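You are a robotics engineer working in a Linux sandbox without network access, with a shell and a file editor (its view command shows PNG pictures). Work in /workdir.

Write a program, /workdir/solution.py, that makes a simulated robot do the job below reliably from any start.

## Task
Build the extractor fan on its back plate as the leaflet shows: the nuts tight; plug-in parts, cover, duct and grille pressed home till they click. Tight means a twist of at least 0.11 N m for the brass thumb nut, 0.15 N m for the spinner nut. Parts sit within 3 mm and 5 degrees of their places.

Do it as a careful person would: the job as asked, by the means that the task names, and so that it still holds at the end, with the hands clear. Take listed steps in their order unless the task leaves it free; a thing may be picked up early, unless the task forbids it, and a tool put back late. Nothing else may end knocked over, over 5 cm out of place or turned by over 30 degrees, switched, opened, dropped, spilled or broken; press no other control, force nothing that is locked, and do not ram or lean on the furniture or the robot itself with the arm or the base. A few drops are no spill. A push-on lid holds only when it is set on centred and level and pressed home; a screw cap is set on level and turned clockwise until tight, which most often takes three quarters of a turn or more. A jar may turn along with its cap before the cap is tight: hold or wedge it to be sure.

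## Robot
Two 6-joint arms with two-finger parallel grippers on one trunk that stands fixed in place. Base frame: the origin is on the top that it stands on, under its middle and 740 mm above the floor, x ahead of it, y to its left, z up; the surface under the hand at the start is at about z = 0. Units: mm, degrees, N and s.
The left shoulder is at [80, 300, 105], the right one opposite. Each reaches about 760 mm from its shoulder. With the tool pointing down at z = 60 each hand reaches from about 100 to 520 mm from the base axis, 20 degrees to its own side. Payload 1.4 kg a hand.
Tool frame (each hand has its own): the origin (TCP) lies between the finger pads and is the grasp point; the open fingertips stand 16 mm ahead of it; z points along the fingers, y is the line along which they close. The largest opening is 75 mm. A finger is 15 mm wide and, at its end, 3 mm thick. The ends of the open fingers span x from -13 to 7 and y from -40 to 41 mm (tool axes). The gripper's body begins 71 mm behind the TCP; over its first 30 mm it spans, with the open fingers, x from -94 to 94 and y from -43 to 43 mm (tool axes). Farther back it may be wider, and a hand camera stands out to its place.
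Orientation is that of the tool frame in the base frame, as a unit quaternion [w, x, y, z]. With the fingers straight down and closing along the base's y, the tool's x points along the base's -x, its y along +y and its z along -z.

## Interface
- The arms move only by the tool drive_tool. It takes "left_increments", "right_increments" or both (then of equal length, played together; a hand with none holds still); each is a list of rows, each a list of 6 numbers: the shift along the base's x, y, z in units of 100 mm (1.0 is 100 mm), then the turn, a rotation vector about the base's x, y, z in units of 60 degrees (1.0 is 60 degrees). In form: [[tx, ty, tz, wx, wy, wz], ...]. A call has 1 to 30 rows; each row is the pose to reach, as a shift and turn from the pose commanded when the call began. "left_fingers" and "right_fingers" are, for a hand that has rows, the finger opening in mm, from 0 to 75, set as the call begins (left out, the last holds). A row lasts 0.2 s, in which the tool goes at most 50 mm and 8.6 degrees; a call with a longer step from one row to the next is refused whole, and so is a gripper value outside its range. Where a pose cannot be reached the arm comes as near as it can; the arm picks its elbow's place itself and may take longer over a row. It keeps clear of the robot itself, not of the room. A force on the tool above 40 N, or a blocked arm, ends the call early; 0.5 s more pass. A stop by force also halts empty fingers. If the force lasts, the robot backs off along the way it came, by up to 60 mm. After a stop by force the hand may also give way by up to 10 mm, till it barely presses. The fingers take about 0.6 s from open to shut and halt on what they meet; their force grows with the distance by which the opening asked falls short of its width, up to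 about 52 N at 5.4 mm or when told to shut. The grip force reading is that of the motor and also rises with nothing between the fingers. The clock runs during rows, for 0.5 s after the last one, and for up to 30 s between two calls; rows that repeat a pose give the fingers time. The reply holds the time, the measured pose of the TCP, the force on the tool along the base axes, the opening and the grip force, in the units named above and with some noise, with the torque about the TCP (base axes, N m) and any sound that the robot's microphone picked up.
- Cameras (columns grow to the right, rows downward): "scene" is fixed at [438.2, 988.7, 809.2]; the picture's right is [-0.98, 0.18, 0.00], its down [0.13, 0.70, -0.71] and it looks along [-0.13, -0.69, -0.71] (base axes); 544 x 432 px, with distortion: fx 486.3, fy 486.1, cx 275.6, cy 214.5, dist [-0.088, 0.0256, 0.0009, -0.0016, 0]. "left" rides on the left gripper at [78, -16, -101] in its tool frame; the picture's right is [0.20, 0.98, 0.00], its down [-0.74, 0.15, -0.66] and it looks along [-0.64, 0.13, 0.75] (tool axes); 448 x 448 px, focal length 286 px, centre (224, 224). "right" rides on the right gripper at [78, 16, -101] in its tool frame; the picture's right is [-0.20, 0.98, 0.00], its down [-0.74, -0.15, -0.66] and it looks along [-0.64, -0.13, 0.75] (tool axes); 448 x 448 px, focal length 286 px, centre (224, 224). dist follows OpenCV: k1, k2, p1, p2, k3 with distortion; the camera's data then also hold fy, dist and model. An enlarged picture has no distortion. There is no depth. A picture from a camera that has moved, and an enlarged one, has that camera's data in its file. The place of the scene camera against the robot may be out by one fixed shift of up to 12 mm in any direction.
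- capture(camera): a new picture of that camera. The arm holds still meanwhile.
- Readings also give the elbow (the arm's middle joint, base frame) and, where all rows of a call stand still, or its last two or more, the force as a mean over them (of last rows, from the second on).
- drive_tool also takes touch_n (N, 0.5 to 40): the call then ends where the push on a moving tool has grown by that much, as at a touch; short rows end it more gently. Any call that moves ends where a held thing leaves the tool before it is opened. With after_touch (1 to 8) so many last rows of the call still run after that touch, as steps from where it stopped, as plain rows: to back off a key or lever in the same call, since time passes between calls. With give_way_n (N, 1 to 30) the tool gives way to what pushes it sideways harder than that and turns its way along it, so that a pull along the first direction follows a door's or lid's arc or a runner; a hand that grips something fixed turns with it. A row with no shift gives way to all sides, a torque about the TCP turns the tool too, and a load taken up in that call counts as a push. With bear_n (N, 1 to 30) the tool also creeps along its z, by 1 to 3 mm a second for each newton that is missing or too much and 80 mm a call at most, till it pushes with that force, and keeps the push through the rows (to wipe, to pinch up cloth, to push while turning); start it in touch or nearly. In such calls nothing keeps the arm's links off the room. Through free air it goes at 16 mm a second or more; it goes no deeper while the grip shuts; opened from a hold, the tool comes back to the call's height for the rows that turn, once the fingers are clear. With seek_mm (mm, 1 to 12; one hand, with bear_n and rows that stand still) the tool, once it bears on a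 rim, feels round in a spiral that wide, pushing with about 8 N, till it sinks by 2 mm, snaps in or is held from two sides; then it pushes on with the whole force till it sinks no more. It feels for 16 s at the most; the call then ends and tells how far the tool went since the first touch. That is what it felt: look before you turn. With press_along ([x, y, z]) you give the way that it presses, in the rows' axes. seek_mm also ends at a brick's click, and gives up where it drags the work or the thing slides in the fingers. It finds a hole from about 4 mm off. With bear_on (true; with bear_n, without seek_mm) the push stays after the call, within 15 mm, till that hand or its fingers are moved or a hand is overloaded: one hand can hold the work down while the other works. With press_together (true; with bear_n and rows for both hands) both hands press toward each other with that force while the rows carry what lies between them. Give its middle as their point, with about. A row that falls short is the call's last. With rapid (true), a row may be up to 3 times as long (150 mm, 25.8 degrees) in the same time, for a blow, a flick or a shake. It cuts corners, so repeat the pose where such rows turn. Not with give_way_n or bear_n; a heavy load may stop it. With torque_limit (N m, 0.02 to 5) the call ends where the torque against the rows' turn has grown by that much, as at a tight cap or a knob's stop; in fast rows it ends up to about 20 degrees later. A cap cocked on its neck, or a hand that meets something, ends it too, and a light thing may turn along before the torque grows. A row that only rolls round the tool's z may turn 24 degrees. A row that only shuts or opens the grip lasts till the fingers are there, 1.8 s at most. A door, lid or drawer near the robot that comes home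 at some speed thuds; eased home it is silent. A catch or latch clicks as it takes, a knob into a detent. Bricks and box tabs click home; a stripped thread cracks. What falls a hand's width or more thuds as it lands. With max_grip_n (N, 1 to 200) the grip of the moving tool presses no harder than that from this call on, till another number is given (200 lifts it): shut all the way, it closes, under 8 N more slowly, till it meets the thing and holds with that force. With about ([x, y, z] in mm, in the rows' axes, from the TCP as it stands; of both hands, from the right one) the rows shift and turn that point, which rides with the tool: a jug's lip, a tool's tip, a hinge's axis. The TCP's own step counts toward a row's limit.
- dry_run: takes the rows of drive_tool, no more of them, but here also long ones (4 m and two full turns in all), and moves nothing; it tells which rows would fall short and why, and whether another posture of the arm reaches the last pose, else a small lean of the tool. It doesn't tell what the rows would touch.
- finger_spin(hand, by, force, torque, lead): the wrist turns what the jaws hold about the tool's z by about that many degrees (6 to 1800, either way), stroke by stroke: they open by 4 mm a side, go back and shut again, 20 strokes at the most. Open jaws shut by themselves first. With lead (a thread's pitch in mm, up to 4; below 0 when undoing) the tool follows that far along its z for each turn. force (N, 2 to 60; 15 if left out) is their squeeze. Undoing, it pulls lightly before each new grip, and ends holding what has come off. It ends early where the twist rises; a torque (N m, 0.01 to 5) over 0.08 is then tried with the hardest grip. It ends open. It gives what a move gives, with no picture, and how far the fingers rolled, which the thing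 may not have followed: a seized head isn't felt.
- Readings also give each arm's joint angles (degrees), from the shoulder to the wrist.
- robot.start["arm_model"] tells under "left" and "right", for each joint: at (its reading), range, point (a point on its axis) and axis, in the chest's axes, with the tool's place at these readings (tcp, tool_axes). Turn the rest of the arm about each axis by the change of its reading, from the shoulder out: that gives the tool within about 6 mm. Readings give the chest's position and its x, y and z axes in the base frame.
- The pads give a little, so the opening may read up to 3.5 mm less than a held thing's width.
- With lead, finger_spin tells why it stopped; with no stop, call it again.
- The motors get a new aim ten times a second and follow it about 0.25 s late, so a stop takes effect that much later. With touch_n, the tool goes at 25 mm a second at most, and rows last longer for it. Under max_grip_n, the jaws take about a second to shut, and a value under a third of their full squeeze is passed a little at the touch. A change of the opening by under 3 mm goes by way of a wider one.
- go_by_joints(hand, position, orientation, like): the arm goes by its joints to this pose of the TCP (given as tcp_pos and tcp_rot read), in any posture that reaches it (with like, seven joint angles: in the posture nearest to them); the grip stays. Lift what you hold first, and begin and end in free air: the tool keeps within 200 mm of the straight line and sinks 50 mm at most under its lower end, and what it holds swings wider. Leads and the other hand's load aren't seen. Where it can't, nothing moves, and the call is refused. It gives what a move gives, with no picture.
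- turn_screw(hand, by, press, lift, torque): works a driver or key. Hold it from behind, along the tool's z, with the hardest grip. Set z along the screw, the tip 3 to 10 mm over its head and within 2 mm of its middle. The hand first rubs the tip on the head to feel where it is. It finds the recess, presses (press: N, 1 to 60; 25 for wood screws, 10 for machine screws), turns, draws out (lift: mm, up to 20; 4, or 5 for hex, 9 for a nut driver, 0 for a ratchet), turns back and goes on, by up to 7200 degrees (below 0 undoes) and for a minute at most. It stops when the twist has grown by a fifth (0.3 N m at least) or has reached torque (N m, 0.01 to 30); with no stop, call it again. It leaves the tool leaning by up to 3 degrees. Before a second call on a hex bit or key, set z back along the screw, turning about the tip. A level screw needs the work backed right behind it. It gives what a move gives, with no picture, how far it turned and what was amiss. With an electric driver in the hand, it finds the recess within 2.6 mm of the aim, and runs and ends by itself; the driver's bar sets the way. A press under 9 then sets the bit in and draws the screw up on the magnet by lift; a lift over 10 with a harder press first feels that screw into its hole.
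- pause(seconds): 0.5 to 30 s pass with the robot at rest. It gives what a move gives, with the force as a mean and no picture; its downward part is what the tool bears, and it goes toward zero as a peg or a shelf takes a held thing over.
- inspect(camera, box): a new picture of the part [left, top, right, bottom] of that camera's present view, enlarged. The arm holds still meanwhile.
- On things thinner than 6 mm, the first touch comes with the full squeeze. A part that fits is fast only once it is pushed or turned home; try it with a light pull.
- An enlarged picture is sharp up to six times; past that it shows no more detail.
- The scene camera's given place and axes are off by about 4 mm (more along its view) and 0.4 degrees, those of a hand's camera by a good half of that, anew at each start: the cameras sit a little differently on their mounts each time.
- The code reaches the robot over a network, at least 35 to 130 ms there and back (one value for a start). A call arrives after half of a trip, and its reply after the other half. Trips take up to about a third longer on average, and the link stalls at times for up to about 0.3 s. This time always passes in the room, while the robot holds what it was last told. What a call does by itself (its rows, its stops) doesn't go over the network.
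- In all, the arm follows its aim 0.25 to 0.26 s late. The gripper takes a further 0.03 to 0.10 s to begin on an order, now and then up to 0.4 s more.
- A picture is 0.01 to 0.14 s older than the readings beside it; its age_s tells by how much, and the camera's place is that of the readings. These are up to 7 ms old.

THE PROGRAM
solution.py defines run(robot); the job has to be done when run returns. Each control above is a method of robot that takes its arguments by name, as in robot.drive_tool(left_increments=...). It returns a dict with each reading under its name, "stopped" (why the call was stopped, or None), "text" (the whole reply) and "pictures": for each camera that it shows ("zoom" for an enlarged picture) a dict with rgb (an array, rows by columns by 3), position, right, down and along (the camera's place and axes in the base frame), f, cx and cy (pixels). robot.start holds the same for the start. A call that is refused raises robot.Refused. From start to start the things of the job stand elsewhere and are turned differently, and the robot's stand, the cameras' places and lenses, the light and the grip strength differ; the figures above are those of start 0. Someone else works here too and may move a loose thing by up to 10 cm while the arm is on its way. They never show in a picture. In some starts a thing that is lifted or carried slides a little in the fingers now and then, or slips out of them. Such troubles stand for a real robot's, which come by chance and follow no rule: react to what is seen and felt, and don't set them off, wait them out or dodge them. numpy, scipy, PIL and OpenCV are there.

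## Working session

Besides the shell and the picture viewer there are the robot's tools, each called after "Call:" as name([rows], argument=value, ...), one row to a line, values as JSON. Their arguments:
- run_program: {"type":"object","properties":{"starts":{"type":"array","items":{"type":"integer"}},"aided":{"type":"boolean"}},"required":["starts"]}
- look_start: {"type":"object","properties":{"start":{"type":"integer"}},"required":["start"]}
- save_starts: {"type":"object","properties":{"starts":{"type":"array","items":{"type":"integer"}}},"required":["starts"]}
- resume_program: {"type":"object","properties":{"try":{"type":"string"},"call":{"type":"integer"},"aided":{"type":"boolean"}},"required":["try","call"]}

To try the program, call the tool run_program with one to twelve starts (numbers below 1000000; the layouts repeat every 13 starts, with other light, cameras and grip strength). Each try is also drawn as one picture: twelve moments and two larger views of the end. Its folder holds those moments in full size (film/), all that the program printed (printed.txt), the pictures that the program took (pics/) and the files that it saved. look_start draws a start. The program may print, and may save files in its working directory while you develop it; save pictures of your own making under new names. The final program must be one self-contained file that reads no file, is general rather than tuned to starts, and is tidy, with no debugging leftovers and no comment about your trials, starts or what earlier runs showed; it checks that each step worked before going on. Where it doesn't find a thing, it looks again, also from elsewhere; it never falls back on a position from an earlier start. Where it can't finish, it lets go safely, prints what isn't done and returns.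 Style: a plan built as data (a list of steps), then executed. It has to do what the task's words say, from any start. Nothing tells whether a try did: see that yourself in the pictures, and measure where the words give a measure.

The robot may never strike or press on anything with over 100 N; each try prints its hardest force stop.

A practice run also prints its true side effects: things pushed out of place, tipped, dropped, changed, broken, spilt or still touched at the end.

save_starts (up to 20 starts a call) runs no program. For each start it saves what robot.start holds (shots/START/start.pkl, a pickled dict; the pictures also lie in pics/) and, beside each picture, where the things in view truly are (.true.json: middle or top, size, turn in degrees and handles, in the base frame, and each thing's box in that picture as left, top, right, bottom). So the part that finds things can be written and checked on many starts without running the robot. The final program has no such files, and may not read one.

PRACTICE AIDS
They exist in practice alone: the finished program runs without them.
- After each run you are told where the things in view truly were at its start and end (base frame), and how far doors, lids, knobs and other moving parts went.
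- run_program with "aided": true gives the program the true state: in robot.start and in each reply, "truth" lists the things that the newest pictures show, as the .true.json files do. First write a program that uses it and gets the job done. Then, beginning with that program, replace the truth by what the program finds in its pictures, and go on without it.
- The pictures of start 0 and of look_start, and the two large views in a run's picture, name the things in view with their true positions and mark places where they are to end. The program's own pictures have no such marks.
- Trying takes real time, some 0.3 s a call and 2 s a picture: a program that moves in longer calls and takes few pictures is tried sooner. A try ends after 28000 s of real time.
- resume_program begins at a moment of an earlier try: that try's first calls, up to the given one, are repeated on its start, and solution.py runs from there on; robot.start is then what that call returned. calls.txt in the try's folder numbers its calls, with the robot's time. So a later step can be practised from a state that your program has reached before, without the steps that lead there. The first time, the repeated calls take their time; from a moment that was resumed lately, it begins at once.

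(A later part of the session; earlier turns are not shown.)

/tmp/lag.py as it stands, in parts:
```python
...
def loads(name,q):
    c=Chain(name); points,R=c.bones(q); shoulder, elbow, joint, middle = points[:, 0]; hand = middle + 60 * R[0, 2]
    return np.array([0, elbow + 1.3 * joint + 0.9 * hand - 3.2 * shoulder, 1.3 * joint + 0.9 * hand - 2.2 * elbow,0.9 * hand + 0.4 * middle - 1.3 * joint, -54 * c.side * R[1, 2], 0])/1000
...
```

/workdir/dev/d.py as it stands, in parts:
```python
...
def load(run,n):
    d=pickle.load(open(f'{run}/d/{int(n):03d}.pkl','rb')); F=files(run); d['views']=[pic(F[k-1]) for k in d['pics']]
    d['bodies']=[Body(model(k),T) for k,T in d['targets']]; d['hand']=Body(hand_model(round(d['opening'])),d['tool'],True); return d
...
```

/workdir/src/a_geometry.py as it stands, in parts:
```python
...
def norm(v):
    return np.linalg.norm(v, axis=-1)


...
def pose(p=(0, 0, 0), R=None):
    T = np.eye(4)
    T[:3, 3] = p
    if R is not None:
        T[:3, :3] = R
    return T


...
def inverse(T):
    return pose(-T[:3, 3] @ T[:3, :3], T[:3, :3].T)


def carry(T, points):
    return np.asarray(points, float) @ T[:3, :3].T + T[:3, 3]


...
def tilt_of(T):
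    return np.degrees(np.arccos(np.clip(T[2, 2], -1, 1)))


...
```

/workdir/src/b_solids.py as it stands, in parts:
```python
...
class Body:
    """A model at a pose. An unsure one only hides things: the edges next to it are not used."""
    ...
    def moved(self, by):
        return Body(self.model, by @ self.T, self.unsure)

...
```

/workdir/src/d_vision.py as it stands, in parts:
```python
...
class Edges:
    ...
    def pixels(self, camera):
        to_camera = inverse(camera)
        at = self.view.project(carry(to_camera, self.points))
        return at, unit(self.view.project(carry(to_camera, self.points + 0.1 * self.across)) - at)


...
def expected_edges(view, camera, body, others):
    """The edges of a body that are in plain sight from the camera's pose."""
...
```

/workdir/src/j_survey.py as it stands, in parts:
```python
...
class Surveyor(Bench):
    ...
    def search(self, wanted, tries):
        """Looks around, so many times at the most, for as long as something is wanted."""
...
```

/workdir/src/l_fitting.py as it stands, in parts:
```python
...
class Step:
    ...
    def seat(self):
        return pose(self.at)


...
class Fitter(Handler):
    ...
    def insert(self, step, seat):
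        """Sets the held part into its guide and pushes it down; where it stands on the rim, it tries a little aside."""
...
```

View /tmp/d.png

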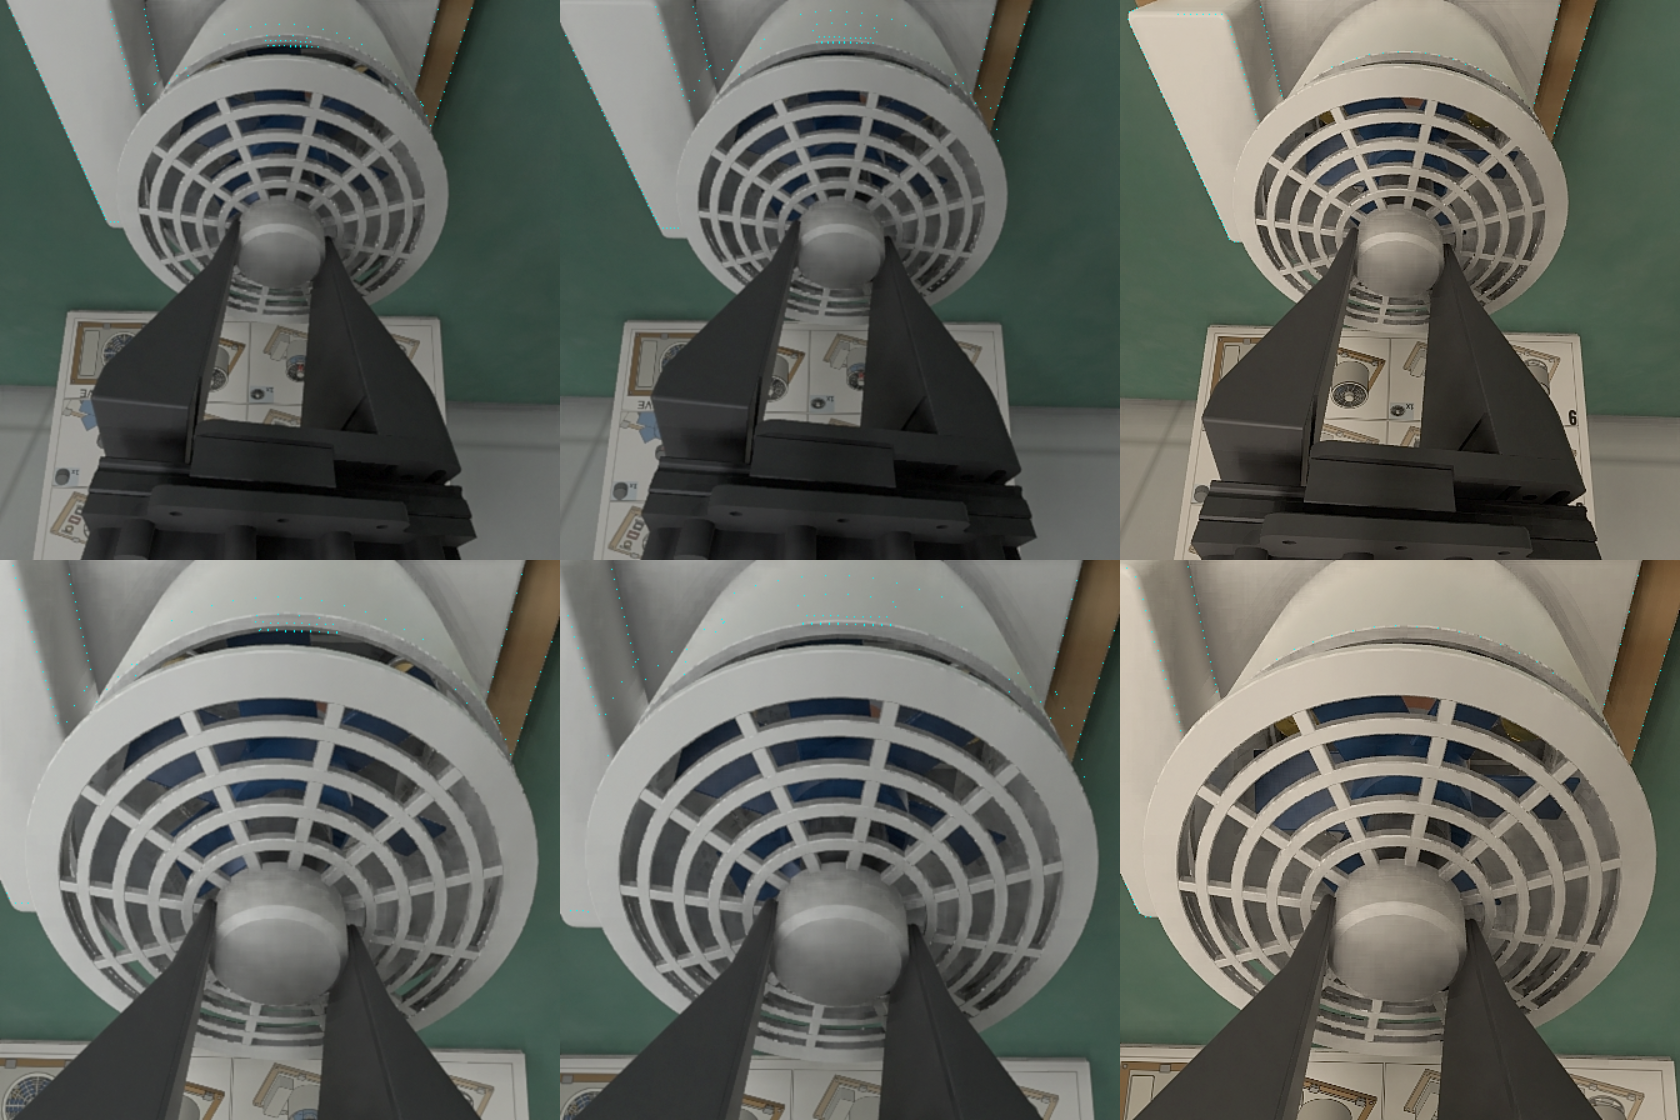

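```bash
cd /workdir; cat > /tmp/s3.py <<'EOF'
import sys; sys.path.insert(0,'/workdir/dev')
from xlib import *
import d as D
run='/workdir/runs/040_start30'
d=D.load(run,110); work=d['work']
print([(k,T[:3,3].round(1)) for k,T in d['fitted']])
print('eye',carry(inverse(work),d['cam'][:3,3]))
marks=[(k,T) for k,T in d['fitted'] if k in LANDMARKS]
bodies=[Body(PLATE,work)]+[Body(MODELS[k],work@T) for k,T in marks]
others=[d['hand']]+[Body(MODELS[k],T,True) for k,T in d['loose']]+([Body(MODELS[d['held'][0]],d['tool']@d['held'][1],True)] if d['held'] else [])+[Body(MODELS[k],work@T,True) for k,T in d['fitted'] if k not in LANDMARKS]
for b in bodies:
    e=expected_edges(d['views'][1],d['cam'],b,[x for x in bodies if x is not b]+others)
    p=carry(inverse(work),e.points); print(len(p)); print(np.c_[norm(p[:,:2]),p[:,2]][::4].round(0).tolist())
EOF
python /tmp/s3.py; grep -A60 "STEP 14" runs/040_start34/log.txt | grep -v "    look" | cut -c1-170 | head -50
```

```text
[('grommet', array([ 0., 44., 18.])), ('grommet', array([-38.1, -22. ,  18. ])), ('grommet', array([ 38.1, -22. ,  18. ])), ('motor', array([-0.3,  0.5, 20. ])), ('thumb nut', array([ 0., 44., 31.])), ('thumb nut', array([-38.1, -22. ,  31. ])), ('thumb nut', array([ 38.1, -22. ,  31. ])), ('damp sensor', array([ 96., -40.,  18.])), ('timer', array([96.,  0., 18.])), ('capacitor', array([96., 40., 18.])), ('cover', array([96.,  0., 18.])), ('impeller', array([-0.3,  0.4, 56. ])), ('spinner nut', array([-0.3,  0.5, 86. ])), ('duct', array([ 0.,  0., 18.]))]
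eye [ -2.28 -91.95 236.08]
50
[[96.0, 11.0], [92.0, 11.0], [87.0, 17.0], [78.0, 17.0], [59.0, 23.0], [34.0, 18.0], [33.0, 18.0], [34.0, 18.0], [32.0, 17.0], [30.0, 17.0], [34.0, 18.0], [30.0, 18.0], [32.0, 18.0]]
34
[[87.0, 20.0], [82.0, 20.0], [78.0, 20.0], [93.0, 59.0], [87.0, 59.0], [82.0, 59.0], [79.0, 59.0], [76.0, 59.0], [131.0, 59.0]]
35
[[62.0, 110.0], [62.0, 110.0], [62.0, 110.0], [62.0, 110.0], [62.0, 110.0], [59.0, 110.0], [59.0, 110.0], [59.0, 110.0], [62.0, 108.0]]
 1766 STEP 14 grille
 1766   pick left grille [178. 482.] tilt 0 skew 0
 1773    loose grille m 0.84 795 moved [-0.4 -0.4 -1.  -0.1  0.2 -1.7] d094
 1779     trim 3 pulses, off [ 0.2  1.2  2.   0.  -0.3  0.1]
 1785    held w 32.1 m 0.81 off [-0.3  0.1  0.  -0.2 -0.6  0.9] d095
 1791    sight m 0.79 189 jump [-1.  -0.4 -0.7] held 0.81 rel [ 0.9  1.8 19. ] lean [-0.2  0.3] yaw -0.6 d096
 1793    sight m 0.80 178 jump [0.  0.1 0.2] held 0.81 rel [-0.4  1.3 11.6] lean [0.2 0.1] yaw -0.8 d097
 1803     trim 9 pulses, off [-0.2  0.2  3.1 -0.2 -0.7 -0.1]
 1803    sight m 0.73 183 jump [0.2 0.4 0.4] held 0.80 rel [-0.5  0.  10.5] lean [-0.6  1.1] yaw -1.1 d098
 1814     trim 10 pulses, off [-0.1 -0.2  3.3 -0.4 -1.  -0.1]
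 1817    push to 3.5 0 N -> rel [0.1 0.8 3.1] F [0.4, -0.6, 2.0] sounds [] w 32.1
 1829       reply left w 4.4 [382.5 227.8 143.2] F [1.3, 0.2, 9.0] | None | ['heard: snap']
 1832    sight m 0.74 172 jump [-0.4 -1.3 -0.1] d099
 1832    fitted? grille m 0.83 1250 off [-1.4  0.  -0.8  0.  -1.  -0.4] sd [0.  0.  0.1 0.1 0.1 0.6]
 1832 PRINT fitted: grille
 1838 END cpu 188 651 calls 199 pics 234 MB
```

```bash
cd /workdir; cat >> /tmp/s3.py <<'EOF'
print('-----')
d=D.load(run,116); work=d['work']; st=PLAN[14]; entry=work@st.seat@pose(Z*st.entry)
bodies=[Body(PLATE,work)]+[Body(MODELS[k],work@T) for k,T in marks]
others=[d['hand']]+[Body(MODELS[k],T,True) for k,T in d['loose']]+([Body(MODELS[d['held'][0]],d['tool']@d['held'][1],True)] if d['held'] else [])+[Body(MODELS[k],work@T,True) for k,T in d['fitted'] if k not in LANDMARKS]
f=fit(d['views'],d['cam'],bodies,others,entry,2*np.repeat([1,.2],3),[4,1.5,1.2,.8])
bodies=[b.moved(f.move) for b in bodies]; v=d['views'][1]
print('eye',carry(inverse(f.move@work),d['cam'][:3,3]), 'plate',(f.move@work)[:3,3],tilt_of(f.move@work))
for b in bodies:
    e=expected_edges(v,d['cam'],b,[x for x in bodies if x is not b]+others)
    p=carry(inverse(f.move@work),e.points); px=e.pixels(d['cam'])[0]; k=(px[:,1]<45)&(px[:,0]>150)&(px[:,0]<350); print(np.c_[p,norm(p[:,:2]),px][k].round(0)[:8].tolist())
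EOF
python /tmp/s3.py | sed -n '/-----/,$p'
```

```text
-----
eye [ -4.9  -87.16 233.03] plate [372.17 218.99  -1.86] 1.0804056233617854
[[-16.0, -35.0, 18.0, 39.0, 268.0, 37.0], [-13.0, -33.0, 18.0, 35.0, 261.0, 45.0], [-11.0, -33.0, 18.0, 34.0, 255.0, 45.0], [-8.0, -33.0, 18.0, 34.0, 248.0, 45.0], [-5.0, -33.0, 18.0, 33.0, 242.0, 45.0], [-3.0, -33.0, 18.0, 33.0, 235.0, 45.0], [0.0, -33.0, 18.0, 33.0, 229.0, 45.0], [3.0, -33.0, 18.0, 33.0, 222.0, 44.0]]
[]
[[-24.0, -58.0, 110.0, 62.0, 321.0, 37.0], [-20.0, -59.0, 110.0, 62.0, 305.0, 29.0], [-15.0, -60.0, 110.0, 62.0, 287.0, 23.0], [-11.0, -61.0, 110.0, 62.0, 269.0, 18.0], [-7.0, -62.0, 110.0, 62.0, 250.0, 14.0], [-3.0, -62.0, 110.0, 62.0, 231.0, 12.0], [2.0, -62.0, 110.0, 62.0, 212.0, 12.0], [6.0, -62.0, 110.0, 62.0, 193.0, 13.0]]
```

Call:
run_program(starts=[30], aided=true)

```text
start 30: the program ran to its end; ended at 1925 s after 1074 calls; force stops 0; side effects: none; picture: runs/043_start30/film.png
truly, at the start (base frame, mm): motor grommet middle [271.0, 340.0, 5.0], turned 106.0 degrees; motor grommet middle [439.0, 341.0, 5.0], turned 10.0 degrees; motor grommet middle [379.0, 416.0, 5.0], turned 18.0 degrees; fan motor middle [120.0, -8.0, 39.0], turned 154.0 degrees; impeller middle [459.0, -1.0, 15.0], turned 180.0 degrees; brass thumb nut middle [278.0, -38.0, 11.0], turned 77.0 degrees; brass thumb nut middle [280.0, -176.0, 11.0], turned 101.0 degrees; brass thumb nut middle [101.0, 134.0, 11.0], turned -10.0 degrees; spinner nut middle [345.0, -160.0, 10.0], turned 105.0 degrees; motor capacitor middle [280.0, 68.0, 16.0], turned 81.0 degrees; timer module middle [517.0, 86.0, 15.0], turned -21.0 degrees; damp sensor middle [633.0, -142.0, 13.0], turned -95.0 degrees; wiring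 cover middle [452.0, -134.0, 21.0], turned -93.0 degrees; fan duct middle [488.0, 490.0, 46.0], turned -9.0 degrees; fan grille middle [219.0, 571.0, 12.0], turned 62.0 degrees; fan leaflet middle [711.0, 186.0, 133.0], turned -89.0 degrees
truly, at the end (base frame, mm): fan motor middle [391.0, 220.0, 59.0], turned -90.0 degrees; impeller middle [380.0, 221.0, 71.0], turned 94.0 degrees; brass thumb nut middle [358.0, 182.0, 42.0], turned 162.0 degrees; brass thumb nut middle [358.0, 258.0, 42.0], turned -45.0 degrees; spinner nut middle [380.0, 220.0, 96.0], turned 174.0 degrees; wiring cover middle [380.0, 124.0, 39.0], turned -90.0 degrees; fan duct middle [380.0, 220.0, 64.0], turned -9.0 degrees; fan grille middle [380.0, 220.0, 116.0], turned -5.0 degrees
Trying again: the damp sensor needs another grip.
Trying again: the cover does not click home.
```

```bash
cd /workdir; grep -v "    look\|stroke" runs/043_start30/log.txt | sed -n '/STEP 7/,$p' | cut -c1-165 | grep -v "notice" | head -150
```

```text
 1087 STEP 7 damp sensor
 1090   pick right damp sensor [ 625. -144.] tilt -38 skew -15
 1095    loose damp sensor m 0.94 83 moved [10.8  2.1  0.9  0.   0.  86.8] d047
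 1095 TROUBLE Trouble('the damp sensor needs another grip') ['install', 'fetch', 'bring_near', 'pick', 'reach_for']
 1095 PRINT Trying again: the damp sensor needs another grip.
 1095 STEP 7 damp sensor
 1101   pick right damp sensor [ 636. -142.] tilt -38 skew 15
 1106    loose damp sensor m 0.98 73 moved [-0.4 -1.5  0.2 -0.1 -0.1 -0.9] d048
 1115     trim 6 pulses, off [ 0.1  0.3  1.4 -0.3 -0.2 -0.8] droop [ 0.  -0.8 -0.6  0.   0.   0. ]
 1121    held w 18.7 m 0.97 off [-1.3  0.   0.8 -0.5 -0.4 -1.5] d049
 1126   put_down right damp sensor
 1137     trim 1 pulses, off [ 1.1 -0.3  3.3  0.   0.1  0. ]
 1144    put at [141.  59.]
 1150   pick left damp sensor [141.  59.] tilt 0 skew 0
 1157    loose damp sensor m 0.98 76 moved [-1.7 -0.7 -2.   0.   0.3 -0.1] d050
 1162     trim 2 pulses, off [ 0.3 -1.   1.4 -0.1 -0.2 -0.1]
 1168    held w 18.8 m 0.97 off [ 0.5  0.4  1.9  0.  -0.1 -0.4] d051
 1175    sight m 0.91 769 jump [-1.2  0.6 -2.7] held 1.00 rel [-1.3  0.8 21.3] lean [ 0.2 -0.2] yaw -0.2 d052
 1178    sight m 0.92 662 jump [ 0.4  0.4 -0.3] held 0.92 rel [-1.2 -1.8 10.5] lean [-0.2  0. ] yaw -0.2 d053
 1181     trim 3 pulses, off [ 1.1 -0.4  4.  -0.5 -0.6 -0.1]
 1181    sight m 0.91 666 jump [0.2 0.2 0.3] held 0.92 rel [ 0.6  0.9 10. ] lean [-0.6 -0.6] yaw -0.1 d054
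 1181     trim 0 pulses, off [ 0.9 -0.6  3.7 -0.6 -0.6 -0.1]
 1186       reply left w 18.8 [341.  123.7  43. ] F [2.2, -0.8, 8.3] | None | ['heard: snap']
 1186    push to 0 4 N -> rel [-0.1  0.5 -2.2] F [2.2, -0.8, 8.3] catches 1 w 18.8
 1192 PRINT Fitted: damp sensor
 1192 STEP 8 timer
 1192   pick left timer [519.  85.] tilt -15 skew 0
 1196    loose timer m 0.95 66 moved [-4.5  1.5 -5.  -0.1  0.  -0.3] d055
 1213     trim 13 pulses, off [ 0.7  0.2  1.9  0.1 -0.6 -0.1] droop [ 0.   0.  -1.5  0.   0.   0. ]
 1219    held w 15.0 m 0.96 off [-0.1  0.5  4.9 -0.1  0.9  0.3] d056
 1225    sight m 0.87 646 jump [-0.9 -0.9 -2.8] held 0.91 rel [ 3.1 -1.1 22. ] lean [-0.2  0.6] yaw 0.2 d057
 1227    sight m 0.88 583 jump [-0.2 -0.3  0. ] held 0.95 rel [ 1.3  1.2 11. ] lean [ 0.1 -0.2] yaw 0.1 d058
 1236     trim 9 pulses, off [ 1.  -0.4  4.6  0.1 -0.6  0. ]
 1236    sight m 0.86 606 jump [0.2 0.4 0.1] held 0.94 rel [-0.8 -0.7 10.8] lean [-0.1  0.5] yaw -0.1 d059
 1241     trim 4 pulses, off [ 0.8 -0.6  4.5 -0.5 -0.2 -0.1]
 1245    push to 0 4 N -> rel [-1.2  0.5  1.2] F [3.2, -1.4, 10.8] catches 0 w 15.0
 1246       reply left w 15.0 [378.6 126.3  48.5] F [2.5, -1.3, 10.5] | None | ['heard: snap']
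 1246    push to 0 8 N -> rel [-1.1  0.9 -2.6] F [2.5, -1.3, 10.5] catches 1 w 15.0
 1252 PRINT Fitted: timer
 1252 STEP 9 capacitor
 1252   pick left capacitor [280.  65.] tilt 0 skew 0
 1258    loose capacitor m 0.96 116 moved [-0.1  2.7 -1.7  0.   0.1 -0.8] d060
 1263     trim 2 pulses, off [ 0.5 -0.9  2.6  0.   0.  -0.1]
 1269    held w 16.4 m 0.88 off [-1.2  0.5 -2.7 -0.7 -0.6 -0.2] d061
 1280    sight m 0.90 620 jump [-1.   0.7 -3.8] held 0.91 rel [-0.5  0.5 21.2] lean [ 0.1 -0.3] yaw -0.5 d062
 1282    sight m 0.92 555 jump [-0.1  0.7 -0.3] held 0.95 rel [-0.3 -0.9 12.3] lean [0.1 0. ] yaw -0.4 d063
 1284     trim 2 pulses, off [ 0.6 -0.3  4.1 -0.3  0.1  0.1]
 1284    sight m 0.91 553 jump [-0.1  0.2  0.1] held 0.94 rel [-0.5  0.7 10.3] lean [-0.1 -0.3] yaw -0.4 d064
 1284     trim 0 pulses, off [ 0.7 -0.5  3.9 -0.3  0.   0. ]
 1288       reply left w 16.4 [419.  123.2  41.4] F [4.3, -1.3, 9.5] | None | ['heard: snap']
 1288    push to 0 4 N -> rel [ 0.2  0.5 -0.9] F [4.3, -1.3, 9.5] catches 1 w 16.4
 1294 PRINT Fitted: capacitor
 1296 STEP 10 cover
 1296   pick left cover [ 449. -137.] tilt -31 skew 0
 1301    loose cover m 0.99 154 moved [ 5.1  3.9 -6.3  0.3  0.4  0.3] d065
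 1314     trim 9 pulses, off [ 1.9 -2.1  4.7 -1.  -0.9 -0.1] droop [ 0.  0. -2.  0.  0.  0.]
 1320    held w 43.2 m 0.89 off [ 2.3  1.5 -1.3 -1.3 -1.   0.1] d066
 1325    WATCH m 0.43 best 0.47 moved [0. 0. 0. 0. 0. 0.] d067
 1325    sight m 0.90 610 jump [ 1.6  0.7 -0.7] held 0.43 rel [ 0.8  2.7 41.3] lean [-0.5  0. ] yaw 0.2 d068
 1328    WATCH m 0.31 best 0.44 moved [0. 0. 0. 0. 0. 0.] d069
 1328    sight m 0.86 551 jump [-0.2 -0.8 -0.1] held 0.31 rel [ 1.8  0.6 18.1] lean [-0.2 -0.3] yaw 0.0 d070
 1331    WATCH m 0.30 best 0.35 moved [0. 0. 0. 0. 0. 0.] d071
 1331    sight m 0.86 423 jump [ 0.1  0.2 -0.1] held 0.30 rel [1.2 1.4 8.6] lean [-0.2 -0.2] yaw 0.1 d072
 1343     trim 11 pulses, off [ 1.1 -0.9  5.4 -0.3 -0.3  0.1]
 1343    WATCH m 0.37 best 0.49 moved [ 0.1  0.1  0.   0.  -0.1  0. ] d073
 1343    sight m 0.83 465 jump [0.1 0.1 0.2] held 0.49 rel [-0.9 -0.9  9.8] lean [0.3 0.4] yaw 0.1 d074
 1343     trim 0 pulses, off [ 0.9 -0.9  5.2 -0.3 -0.4  0.1]
 1348    push to 0 4 N -> rel [-1.6 -1.1  1.9] F [0.9, -1.4, 10.3] catches 0 w 43.2
 1349    push to 0 8 N -> rel [-1.  -0.1  0.8] F [0.5, -2.9, 13.4] catches 0 w 43.2
 1351    push to 0 12 N -> rel [-1.   2.  -0.3] F [1.4, -2.2, 16.3] catches 0 w 43.2
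 1352    WATCH m 0.04 best 0.41 moved [-0.5  0.3 -0.4 -0.1 -0.5 -0.1] d075
 1352    sight m 0.83 404 jump [-0.3 -0.4 -0.3] held 0.31 rel [-0.2 -3.1  4.5] lean [-0.1  1.1] yaw 0.2 d076
 1356    WATCH m 0.37 best 0.41 moved [0. 0. 0. 0. 0. 0.] d077
 1356    sight m 0.86 417 jump [0.  0.  0.1] held 0.37 rel [1.1 1.8 7.5] lean [ 0.2 -0.1] yaw 0.0 d078
 1367     trim 10 pulses, off [ 0.6 -0.5  3.7 -0.6 -0.3  0. ]
 1367    WATCH m 0.36 best 0.40 moved [0. 0. 0. 0. 0. 0.] d079
 1367    sight m 0.84 422 jump [-0.1 -0.2  0. ] held 0.36 rel [-0.4  0.1  8.3] lean [0.6 0.3] yaw 0.0 d080
 1374     trim 6 pulses, off [ 0.6 -0.4  3.7 -0.7 -0.2  0. ]
 1378    push to 0 4 N -> rel [-2.   1.   4.6] F [0.1, -0.5, 12.2] catches 0 w 43.2
 1380    push to 0 8 N -> rel [-0.5  0.6  3.6] F [-1.0, -1.5, 13.5] catches 0 w 43.2
 1382    push to 0 12 N -> rel [ 1.5  7.2 -5.2] F [-1.2, -1.3, 15.8] catches 0 w 43.2
 1383    WATCH m 0.14 best 0.60 moved [-1.4  0.7 -1.  -0.2 -1.5 -0.3] d081
 1383    sight m 0.86 354 jump [ 0.1  0.8 -0.1] held 0.60 rel [1.3 2.7 0.2] lean [-0.4  1.1] yaw 0.0 d082
 1408    press_on [ 95.8 -49.7  77.4] catches 0
 1414 TROUBLE Trouble('the cover does not click home') ['install', 'latch']
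 1414 PRINT Trying again: the cover does not click home.
 1419   put_down left cover
 1425    WATCH m 0.04 best 0.74 moved [-7.2 -1.4  0.1  0.8 -2.4 -0.7] d083
 1429     trim 1 pulses, off [ 2.1 -2.2  7.2 -0.7 -0.3  0. ] droop [0.4 0.  0.  0.  0.  0. ]
 1437    put at [200. -41.]
 1437 STEP 10 cover
 1437   pick left cover [200. -41.] tilt 0 skew 0
 1442    loose cover m 0.97 114 moved [-1.2  2.2 -3.5  0.1  0.1 -0.2] d084
 1452     trim 7 pulses, off [ 0.1  0.   2.3  0.3 -0.3 -0.2]
 1458    held w 43.2 m 0.94 off [-2.2  0.1  0.   0.4  0.  -0.2] d085
 1463    sight m 0.92 673 jump [-1.2  0.9 -3.3] held 0.71 rel [ 0.5  1.9 45.1] lean [0.1 0.2] yaw -0.6 d086
 1466    sight m 0.92 676 jump [ 0.   0.4 -0.3] held 0.96 rel [ 0.5  1.7 20.1] lean [0.1 0.1] yaw -0.4 d087
 1468    sight m 0.93 627 jump [-0.1 -0.7  0. ] held 0.96 rel [ 2.9  1.5 10.6] lean [0.1 0.2] yaw -0.0 d088
 1472     trim 3 pulses, off [ 1.  -0.4  5.5 -0.3 -1.  -0.2]
 1472    WATCH m 0.66 best 0.74 moved [0. 0. 0. 0. 0. 0.] d089
 1472    sight m 0.93 608 jump [0.4 0.1 0.1] held 0.66 rel [-0.5 -0.5 10.1] lean [0.3 0.9] yaw -0.1 d090
 1477     trim 5 pulses, off [ 1.1 -0.7  5.2 -0.2 -1.1 -0.1]
 1481       reply left w 43.2 [378.7 124.1  49.4] F [2.6, -1.5, 9.0] | None | ['heard: snap']
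 1481    push to 0 4 N -> rel [ 1. -1. -1.] F [2.6, -1.5, 9.0] catches 1 w 43.2
 1487 PRINT Fitted: cover
 1489 STEP 11 impeller
 1489   pick left impeller [455.  -3.] tilt -15 skew 0
 1495    loose impeller m 0.82 275 moved [ 2.1  0.9 -5.2  0.3  0.3 -0.3] d091
 1499     trim 1 pulses, off [ 0.2 -0.3  2.8 -0.3 -0.2 -0.1]
 1504    held w 38.7 m 0.89 off [-1.   0.   0.6  0.3  0.5 -0.2] d092
 1509    sight m 0.85 447 jump [ 0.5  0.9 -1.4] held 0.90 rel [-2.1  1.  52.8] lean [0.1 0. ] yaw -0.7 d093
 1509    fitted? motor m 0.64 512 off [-0.5  0.2  0.   0.1  0.  -0.4] sd [0.1 0.1 0.1 0.1 0.1 0.1]
 1511    sight m 0.83 444 jump [ 0.5  0.2 -0.2] held 0.88 rel [-1.1  1.6 47.1] lean [ 0.3 -0.1] yaw -0.2 d094
 1524     trim 13 pulses, off [ 0.1  0.1  5.3 -0.6 -1.2 -0.1]
 1524    sight m 0.84 439 jump [-0.5 -0.2  0.1] held 0.88 rel [ 0.6  0.  47.2] lean [-0.9  1.1] yaw -0.2 d095
 1528     trim 3 pulses, off [ 0.1  0.1  5.2 -0.6 -1.2  0.1]
 1532    push to 34 3.0 N -> rel [-1.5  0.2 28.5] F [0.3, 0.5, 2.1] catches 0 w 38.7
 1535    push to 0.0 3.0 N -> rel [-0.3  0.8 -0.7] F [3.3, -1.1, 9.9] catches 0 w 38.7
 1541    sight m 0.84 663 jump [0.2 0.3 0.3] d096
 1541    fitted? impeller m 0.86 564 off [-0.5 -1.  -0.1  0.1 -0.1  0.1] sd [0.1 0.1 0.1 0.1 0.1 0.1]
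 1541 PRINT Fitted: impeller
 1541 STEP 12 spinner nut
 1545   pick right spinner nut [ 347. -160.] tilt 0 skew 0
 1549    loose spinner nut m 0.85 54 moved [-1.2 -0.4  1.5  0.   0.   0.2] d097
 1553     trim 1 pulses, off [ 0.8  0.2  2.1  0.2  0.  -0.4]
 1559    held w 24.8 m 0.92 off [-2.4 -0.1 -2.3  0.2 -1.7 -0.4] d098
 1563   put_down right spinner nut
 1573     trim 0 pulses, off [-0.7  0.   4.9 -0.2  0.  -0.1]
 1580    put at [139.  59.]
 1586   pick left spinner nut [139.  59.] tilt -15 skew 0
 1592    loose spinner nut m 0.64 73 moved [-1.5 -3.4 -1.8  0.   0.  -0.3] d099
 1597     trim 2 pulses, off [ 0.5 -1.2  1.9 -0.3  0.1 -0.3]
 1603    held w 24.7 m 0.63 off [-0.5  0.6  0.5 -0.3 -0.3 -0.2] d100
 1608    sight m 0.85 373 jump [ 0.6  0.9 -1.6] held 0.85 rel [ 0.8  1.3 23.3] lean [0.  0.3] yaw -0.2 d101
 1608    fitted? motor m 0.73 107 off [-0.1  0.   0.   0.   0.   0.2] sd [0.1 0.1 0.1 0.1 0.1 0.3]
 1611    sight m 0.84 377 jump [ 0.  -0.8  0.1] held 0.95 rel [ 1.5  0.1 16.4] lean [ 0.1 -0.3] yaw -0.2 d102
 1616     trim 5 pulses, off [ 0.2  0.   5.4 -0.5 -0.9  0. ]
 1616    sight m 0.85 368 jump [0.4 1.  0.1] held 0.92 rel [-0.8  0.4 17.2] lean [0.7 0.7] yaw -0.2 d103
 1620     trim 3 pulses, off [ 0.   0.   5.1 -0.1 -1.   0.1]
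 1624    push to 7.5 3.0 N -> rel [-0.8 -1.2  4.6] F [-0.3, -0.9, 5.2] catches 0 w 24.7
 1805    sight m 0.83 412 jump [-0.5 -0.3  0. ] d104
 1805    fitted? spinner nut m 0.88 135 off [ 0.1  0.9 -1.4  0.2  0.   0.1] sd [0.1 0.3 0.4 0.5 0.5 3. ]
 1805 PRINT Fitted: spinner nut
 1805 STEP 13 duct
 1805   pick left duct [488. 490.] tilt -15 skew 0
 1810    loose duct m 0.89 171 moved [ 1.9 -1.8 -3.4  0.1  0.2  1.1] d105
 1818     trim 5 pulses, off [ 0.3  0.1  1.9  0.3  0.  -0.5] droop [0.4 0.  0.  0.  0.  0. ]
 1824    held w 3.4 m 0.92 off [ 0.4  1.6 -0.9 -1.7  0.  -0.1] d106
 1829    sight m 0.97 357 jump [ 0.2  0.5 -1.7] held 0.70 rel [-2.9 -0.2 97.2] lean [0.6 0.1] yaw -0.6 d107
 1833    WATCH m 0.37 best 0.57 moved [-0.3  0.3 -0.3 -0.2 -0.1  0. ] d108
```

```bash
cd /workdir; python dev/d.py 043_start30 66 68 72 74 76 80 82 83 88 90 108; grep -v "    look\|stroke" runs/043_start30/log.txt | sed -n '/STEP 13/,$p' | cut -c1-165 | tail -n +7
```

```text
 1833    WATCH m 0.37 best 0.57 moved [-0.3  0.3 -0.3 -0.2 -0.1  0. ] d108
 1833    sight m 0.74 335 jump [-0.3 -0.6 -0.4] held 0.50 rel [-1.3  1.2 23.8] lean [-0.3 -0.3] yaw -0.5 d109
 1836    WATCH m 0.47 best 0.48 moved [0. 0. 0. 0. 0. 0.] d110
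 1836    sight m 0.80 272 jump [0.5 0.6 0.1] held 0.47 rel [-1.9 -1.1 11. ] lean [0.  0.1] yaw -0.7 d111
 1845     trim 8 pulses, off [ 1.3 -0.5  5.3  0.  -0.5 -0.1]
 1845    WATCH m 0.60 best 0.60 moved [0. 0. 0. 0. 0. 0.] d112
 1845    sight m 0.78 281 jump [-0.2  0.2  0.5] held 0.60 rel [ 1.6 -0.5 10.8] lean [-0.5 -0.1] yaw -0.7 d113
 1850     trim 4 pulses, off [ 1.2 -0.4  4.7  0.  -0.5  0. ]
 1854       reply left w 3.4 [359.6 162.   97.7] F [4.3, -2.0, 6.8] | None | ['heard: snap']
 1854    push to 0 4 N -> rel [-0.5 -0.8 -1. ] F [4.3, -2.0, 6.8] catches 1 w 3.4
 1860 PRINT Fitted: duct
 1862 STEP 14 grille
 1862   pick left grille [220. 571.] tilt -8 skew 0
 1869    loose grille m 0.85 823 moved [ 0.3  2.8 -2.2  0.2  0.2 -2.3] d114
 1875     trim 4 pulses, off [-0.2  0.7  1.3  0.  -0.5 -0.1]
 1881    held w 32.4 m 0.81 off [ 0.4  0.5  0.4 -0.4  0.   0.7] d115
 1887    sight m 0.88 256 jump [ 0.1  0.9 -1.9] held 0.68 rel [ 1.6 -3.3 46.5] lean [-1.   0.3] yaw -0.3 d116
 1890    sight m 0.80 208 jump [-0.3 -1.   0. ] held 0.75 rel [-1.5 -0.4 18.9] lean [0.3 0.7] yaw -0.1 d117
 1892    sight m 0.82 182 jump [ 0.3 -0.2  0. ] held 0.80 rel [-1.8 -1.4 11.7] lean [0.1 0.4] yaw -0.1 d118
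 1898     trim 5 pulses, off [-0.2 -0.2  3.5 -0.1 -0.7  0. ]
 1898    sight m 0.80 188 jump [-0.2  0.8 -0.2] held 0.77 rel [ 1.  -0.2 11.5] lean [-0.2 -0.6] yaw -0.1 d119
 1900     trim 2 pulses, off [ 0.  -0.2  3.7  0.  -0.6  0.1]
 1903    push to 3.5 0 N -> rel [0.4 1.  4.9] F [4.7, -1.8, 2.1] catches 0 w 32.4
 1915       reply left w 2.4 [386.7 218.5 143.3] F [1.9, -1.2, 9.3] | None | ['heard: snap']
 1922    press_on [  1.3   6.  143. ] catches 1
 1922 PRINT Fitted: grille
 1925 END cpu 163 754 calls 211 pics 234 MB
```

View /tmp/d.png

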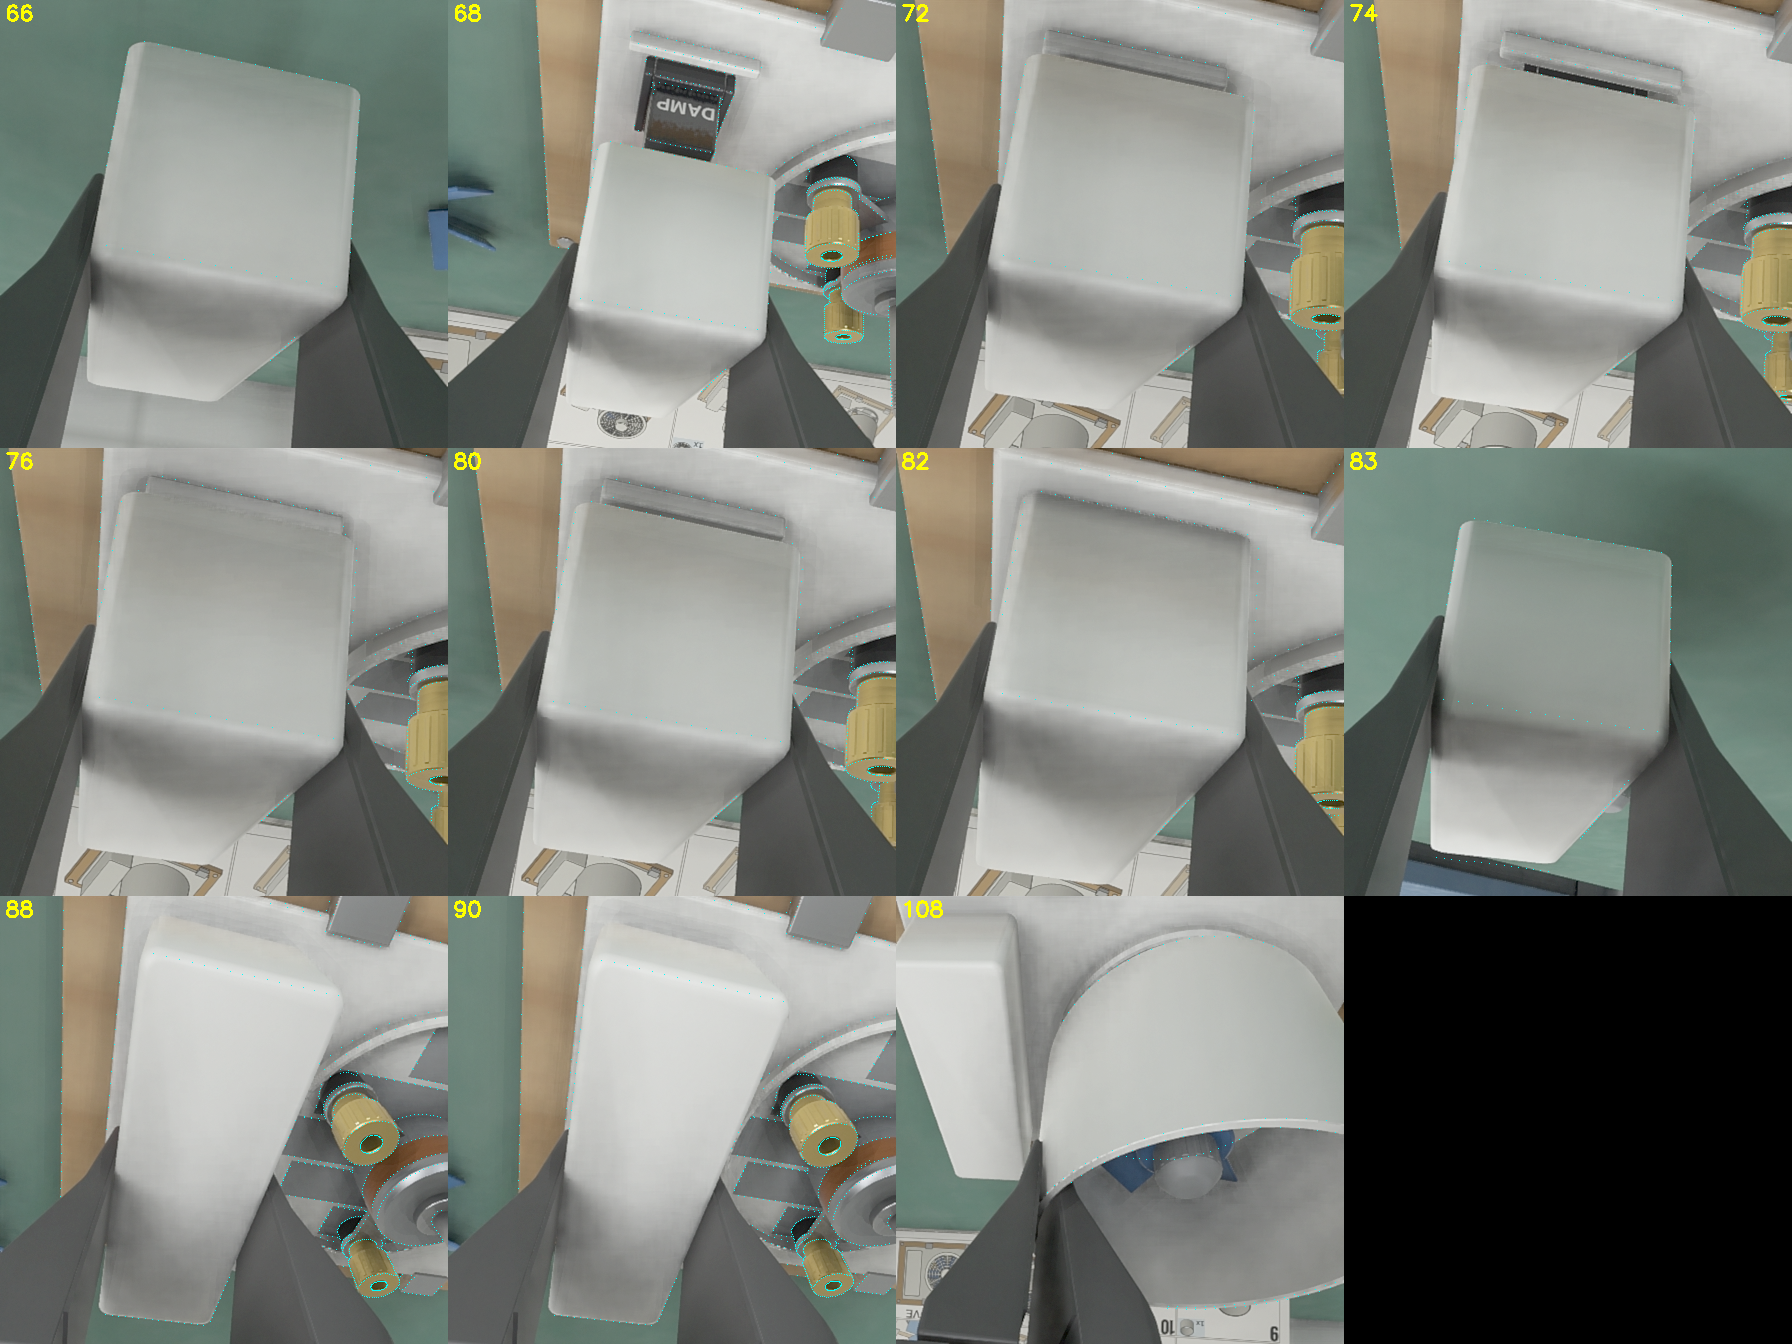

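```bash
cd /workdir; cat > dev/ins.py <<'EOF'
import re,glob,sys,collections
tab=collections.defaultdict(list)
for f in sorted(sum((glob.glob(f'/workdir/runs/{r}_*/log.txt') for r in sys.argv[1:]),[])):
    cur=None
    for l in open(f):
        m=re.search(r'pick left (.*) \[.*tilt (-?\d+)',l)
        if m: cur=[m[1],int(m[2]),0,0]
        if 'put_down' in l or 'pick right' in l: cur=None
        if cur and 'push to' in l:
            cur[3]+=1
            if not last.count('push to') and 'reply' not in last or 'reply' in last and 'push to' not in last2: cur[2]+=1
        if cur and re.search('PRINT [Ff]itted|TROUBLE',l):
            if cur[2]: tab[cur[0],cur[1]].append(str(cur[2])+('' if 'itted' in l else 'x'+f[-10:-8]))
            cur=None
        last2=globals().get('last',''); last=l
for k in sorted(tab): print(k,' '.join(tab[k]))
EOF
python dev/ins.py 040 043
```

```text
('capacitor', -31) 1
('capacitor', -24) 4x32
('capacitor', -15) 1
('capacitor', 0) 1 1 1 1 1 1
('cover', -31) 2x30
('cover', -8) 6x31 7x31 1 2 7x35
('cover', 0) 1 1 1 1 1
('damp sensor', 0) 1 1 4x32 1 1 1 1 1 1
('duct', -15) 1 1 1 1
('duct', -8) 1 1
('grille', -8) 1x30 1x30 1x30 2x30 1 1 1
('grille', 0) 1 1
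('grommet', -31) 1
('grommet', -15) 1 1 1 1
('grommet', -8) 1 1 1 1 1 1 1 1 1
('grommet', 0) 1 1 1 1 1 1 1 1 1 1 1 1 1 1 1 1 1 1 1 1 1 1 1
('impeller', -24) 1
('impeller', -15) 1 1
('impeller', -8) 1
('impeller', 0) 1
('impeller', 8) 1
('impeller', 15) 1
('motor', -31) 1
('motor', -24) 1 1
('motor', -15) 1
('motor', 0) 1 1 1 1 1 1
('motor', 8) 1
('spinner nut', -15) 1 1 1 1 1 1 1
('thumb nut', -15) 1 1 1 1 1 1 1 1 1 1 1 1 1 1 1 1 1 1 1 1 1 1 1 1 1 1 1 1 1
('timer', -15) 1 1
('timer', -8) 1 1
('timer', 0) 1 1 1
```

```bash
cd /workdir; python - <<'EOF'
import json,numpy as np
np.set_printoptions(precision=2,suppress=True,linewidth=200)
P=[json.loads(l) for l in open('runs/043_start30/pulses.txt')]
prev=None
for i,p in enumerate(P):
    q=np.array(p[1])
    if q[1]>45 and p[5] is None: print(i,p[0][0],q.round(1),'ask',np.array(p[2]),'got',np.array(p[3]))
EOF
```

```text
107 r [15.3 56.9 45.7 44.6 92.   6.5] ask [ 0.    0.22  0.   -0.87  0.86  0.65] got [ 0.01  0.15  0.45 -0.94  1.2   0.8 ]
108 r [15.3 57.1 46.2 43.7 93.2  7.3] ask [ 0.   -0.13  0.   -0.31 -0.31 -0.  ] got [ 0.1  -0.17  0.23 -0.18 -0.4  -0.  ]
109 r [15.4 56.9 46.4 43.5 92.8  7.3] ask [ 0.   -0.    0.   -0.32  0.47  0.  ] got [-0.01  0.3  -0.58 -0.47  0.6  -0.  ]
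110 r [15.4 57.2 45.8 43.  93.4  7.3] ask [ 0.   -0.    0.    0.63 -0.16  0.  ] got [-0.09 -0.07  0.08  0.66 -0.2   0.  ]
111 r [15.3 57.1 45.9 43.7 93.2  7.3] ask [ 0.   -0.    0.   -0.1  -0.29 -0.  ] got [-0.01 -0.22  0.42 -0.27 -0.3  -0.  ]
112 r [15.3 56.9 46.3 43.4 92.9  7.3] ask [ 0.   -0.    0.   -0.17 -0.   -0.  ] got [ 0.04  0.16 -0.3   0.07  0.09  0.  ]
113 r [15.3 57.1 46.  43.5 93.   7.3] ask [0.   0.14 0.   0.   0.   0.  ] got [ 0.03  0.15 -0.29  0.14  0.02 -0.01]
122 l [25.7 49.5 53.2 60.5 91.3  2.2] ask [ 0.    0.43  0.   -0.51  0.34  0.  ] got [ 0.11  0.03  0.52 -0.99  0.4   0.1 ]
123 l [25.8 49.5 53.7 59.5 91.7  2.3] ask [-0.27  0.13  0.    0.   -0.5   0.  ] got [-0.39 -0.03  0.09 -0.   -0.6   0.  ]
124 l [25.4 49.5 53.8 59.5 91.1  2.3] ask [ 0.    0.    0.   -0.   -0.24  0.  ] got [-0.   -0.02 -0.01  0.   -0.2  -0.  ]
125 l [25.4 49.5 53.8 59.5 90.9  2.3] ask [ 0.    0.14  0.   -0.   -0.    0.  ] got [-0.08  0.02  0.02  0.   -0.01  0.  ]
126 l [25.3 49.5 53.8 59.5 90.9  2.3] ask [ 0.   0.   0.  -0.  -0.3  0. ] got [-0.01 -0.05 -0.02 -0.1  -0.3  -0.  ]
127 l [25.3 49.5 53.8 59.4 90.6  2.3] ask [ 0.    0.17  0.    0.   -0.    0.  ] got [-0.01  0.01 -0.05 -0.05  0.   -0.1 ]
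128 l [25.3 49.5 53.7 59.3 90.6  2.2] ask [ 0.    0.19  0.    0.17 -0.    0.  ] got [ 0.    0.01 -0.21 -0.02 -0.    0.1 ]
129 l [25.3 49.5 53.5 59.3 90.6  2.3] ask [ 0.    0.28  0.    0.35 -0.    0.  ] got [0.   0.01 0.09 0.18 0.1  0.  ]
130 l [25.3 49.5 53.6 59.5 90.7  2.3] ask [ 0.    0.23  0.    0.1  -0.15  0.  ] got [-0.07  0.01  0.22  0.02 -0.21 -0.1 ]
131 l [25.2 49.5 53.8 59.5 90.5  2.2] ask [ 0.29  0.    0.   -0.1   0.71  0.  ] got [ 0.31 -0.03 -0.02 -0.01  0.6   0.  ]
132 l [25.5 49.5 53.8 59.5 91.1  2.2] ask [ 0.    0.14  0.   -0.    0.18  0.  ] got [0.1  0.01 0.02 0.01 0.1  0.1 ]
133 l [25.6 49.5 53.8 59.5 91.2  2.3] ask [ 0.    0.    0.   -0.1   0.36  0.  ] got [-0.05 -0.04 -0.01 -0.38  0.32 -0.  ]
134 l [25.6 49.5 53.8 59.1 91.5  2.3] ask [ 0.    0.16  0.    0.29 -0.    0.  ] got [-0.01  0.03  0.26  0.03  0.   -0.  ]
135 l [25.6 49.5 54.1 59.2 91.5  2.3] ask [0.   0.22 0.   0.   0.   0.  ] got [-0.11  0.    0.05 -0.04  0.   -0.1 ]
154 l [ 56.   55.9  43.3  60.2 113.9  46.6] ask [ 0.   -0.63  0.   -1.11 -0.   -0.  ] got [ 0.05 -0.07  0.11 -1.1  -0.02  0.  ]
155 l [ 56.   55.8  43.4  59.1 113.9  46.6] ask [ 0.   -0.6   0.   -0.09  0.    0.  ] got [-0.04 -0.04  0.7  -0.18  0.01 -0.01]
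156 l [ 56.   55.8  44.1  58.9 113.9  46.6] ask [ 0.   -0.93  0.   -0.46 -0.   -0.  ] got [ 0.09 -0.79 -0.08 -0.78 -0.03  0.  ]
157 l [ 56.1  55.   44.   58.1 113.9  46.6] ask [ 0.   -0.    0.    0.37  0.26 -0.  ] got [ 0.05  0.   -0.1   0.2   0.12 -0.  ]
158 l [ 56.1  55.   43.9  58.3 114.   46.6] ask [0.   0.   0.   0.26 0.3  0.  ] got [ 0.02 -0.02 -0.21  0.1   0.2   0.  ]
159 l [ 56.1  55.   43.7  58.4 114.2  46.6] ask [0.   0.14 0.   0.32 0.18 0.  ] got [ 0.06 -0.02  0.87  0.38  0.11  0.  ]
160 l [ 56.2  55.   44.6  58.8 114.3  46.6] ask [ 0.   -0.28  0.   -0.72  0.22  0.  ] got [-0.05 -0.68  0.02 -1.59  0.08  0.  ]
161 l [ 56.1  54.3  44.6  57.2 114.4  46.6] ask [ 0.    0.42  0.    0.79 -0.   -0.  ] got [-0.02  0.01  0.16  0.55  0.    0.01]
162 l [ 56.1  54.3  44.8  57.7 114.4  46.6] ask [ 0.    0.3   0.    0.13 -0.   -0.  ] got [-0.02  0.04  0.04 -0.37  0.   -0.  ]
163 l [ 56.1  54.3  44.8  57.4 114.4  46.6] ask [0.   0.46 0.   0.   0.   0.  ] got [ 0.07  0.64 -0.91  0.03  0.01  0.09]
208 l [37.6 48.5 54.1 60.6 88.5 -6.8] ask [ 0.    0.19  0.   -0.55  0.    0.  ] got [ 0.01  0.13 -0.06 -0.47 -0.    0.  ]
209 l [37.6 48.6 54.  60.1 88.5 -6.8] ask [0.   0.33 0.   0.   0.   0.  ] got [-0.03  0.15  0.31 -0.03  0.01 -0.1 ]
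```

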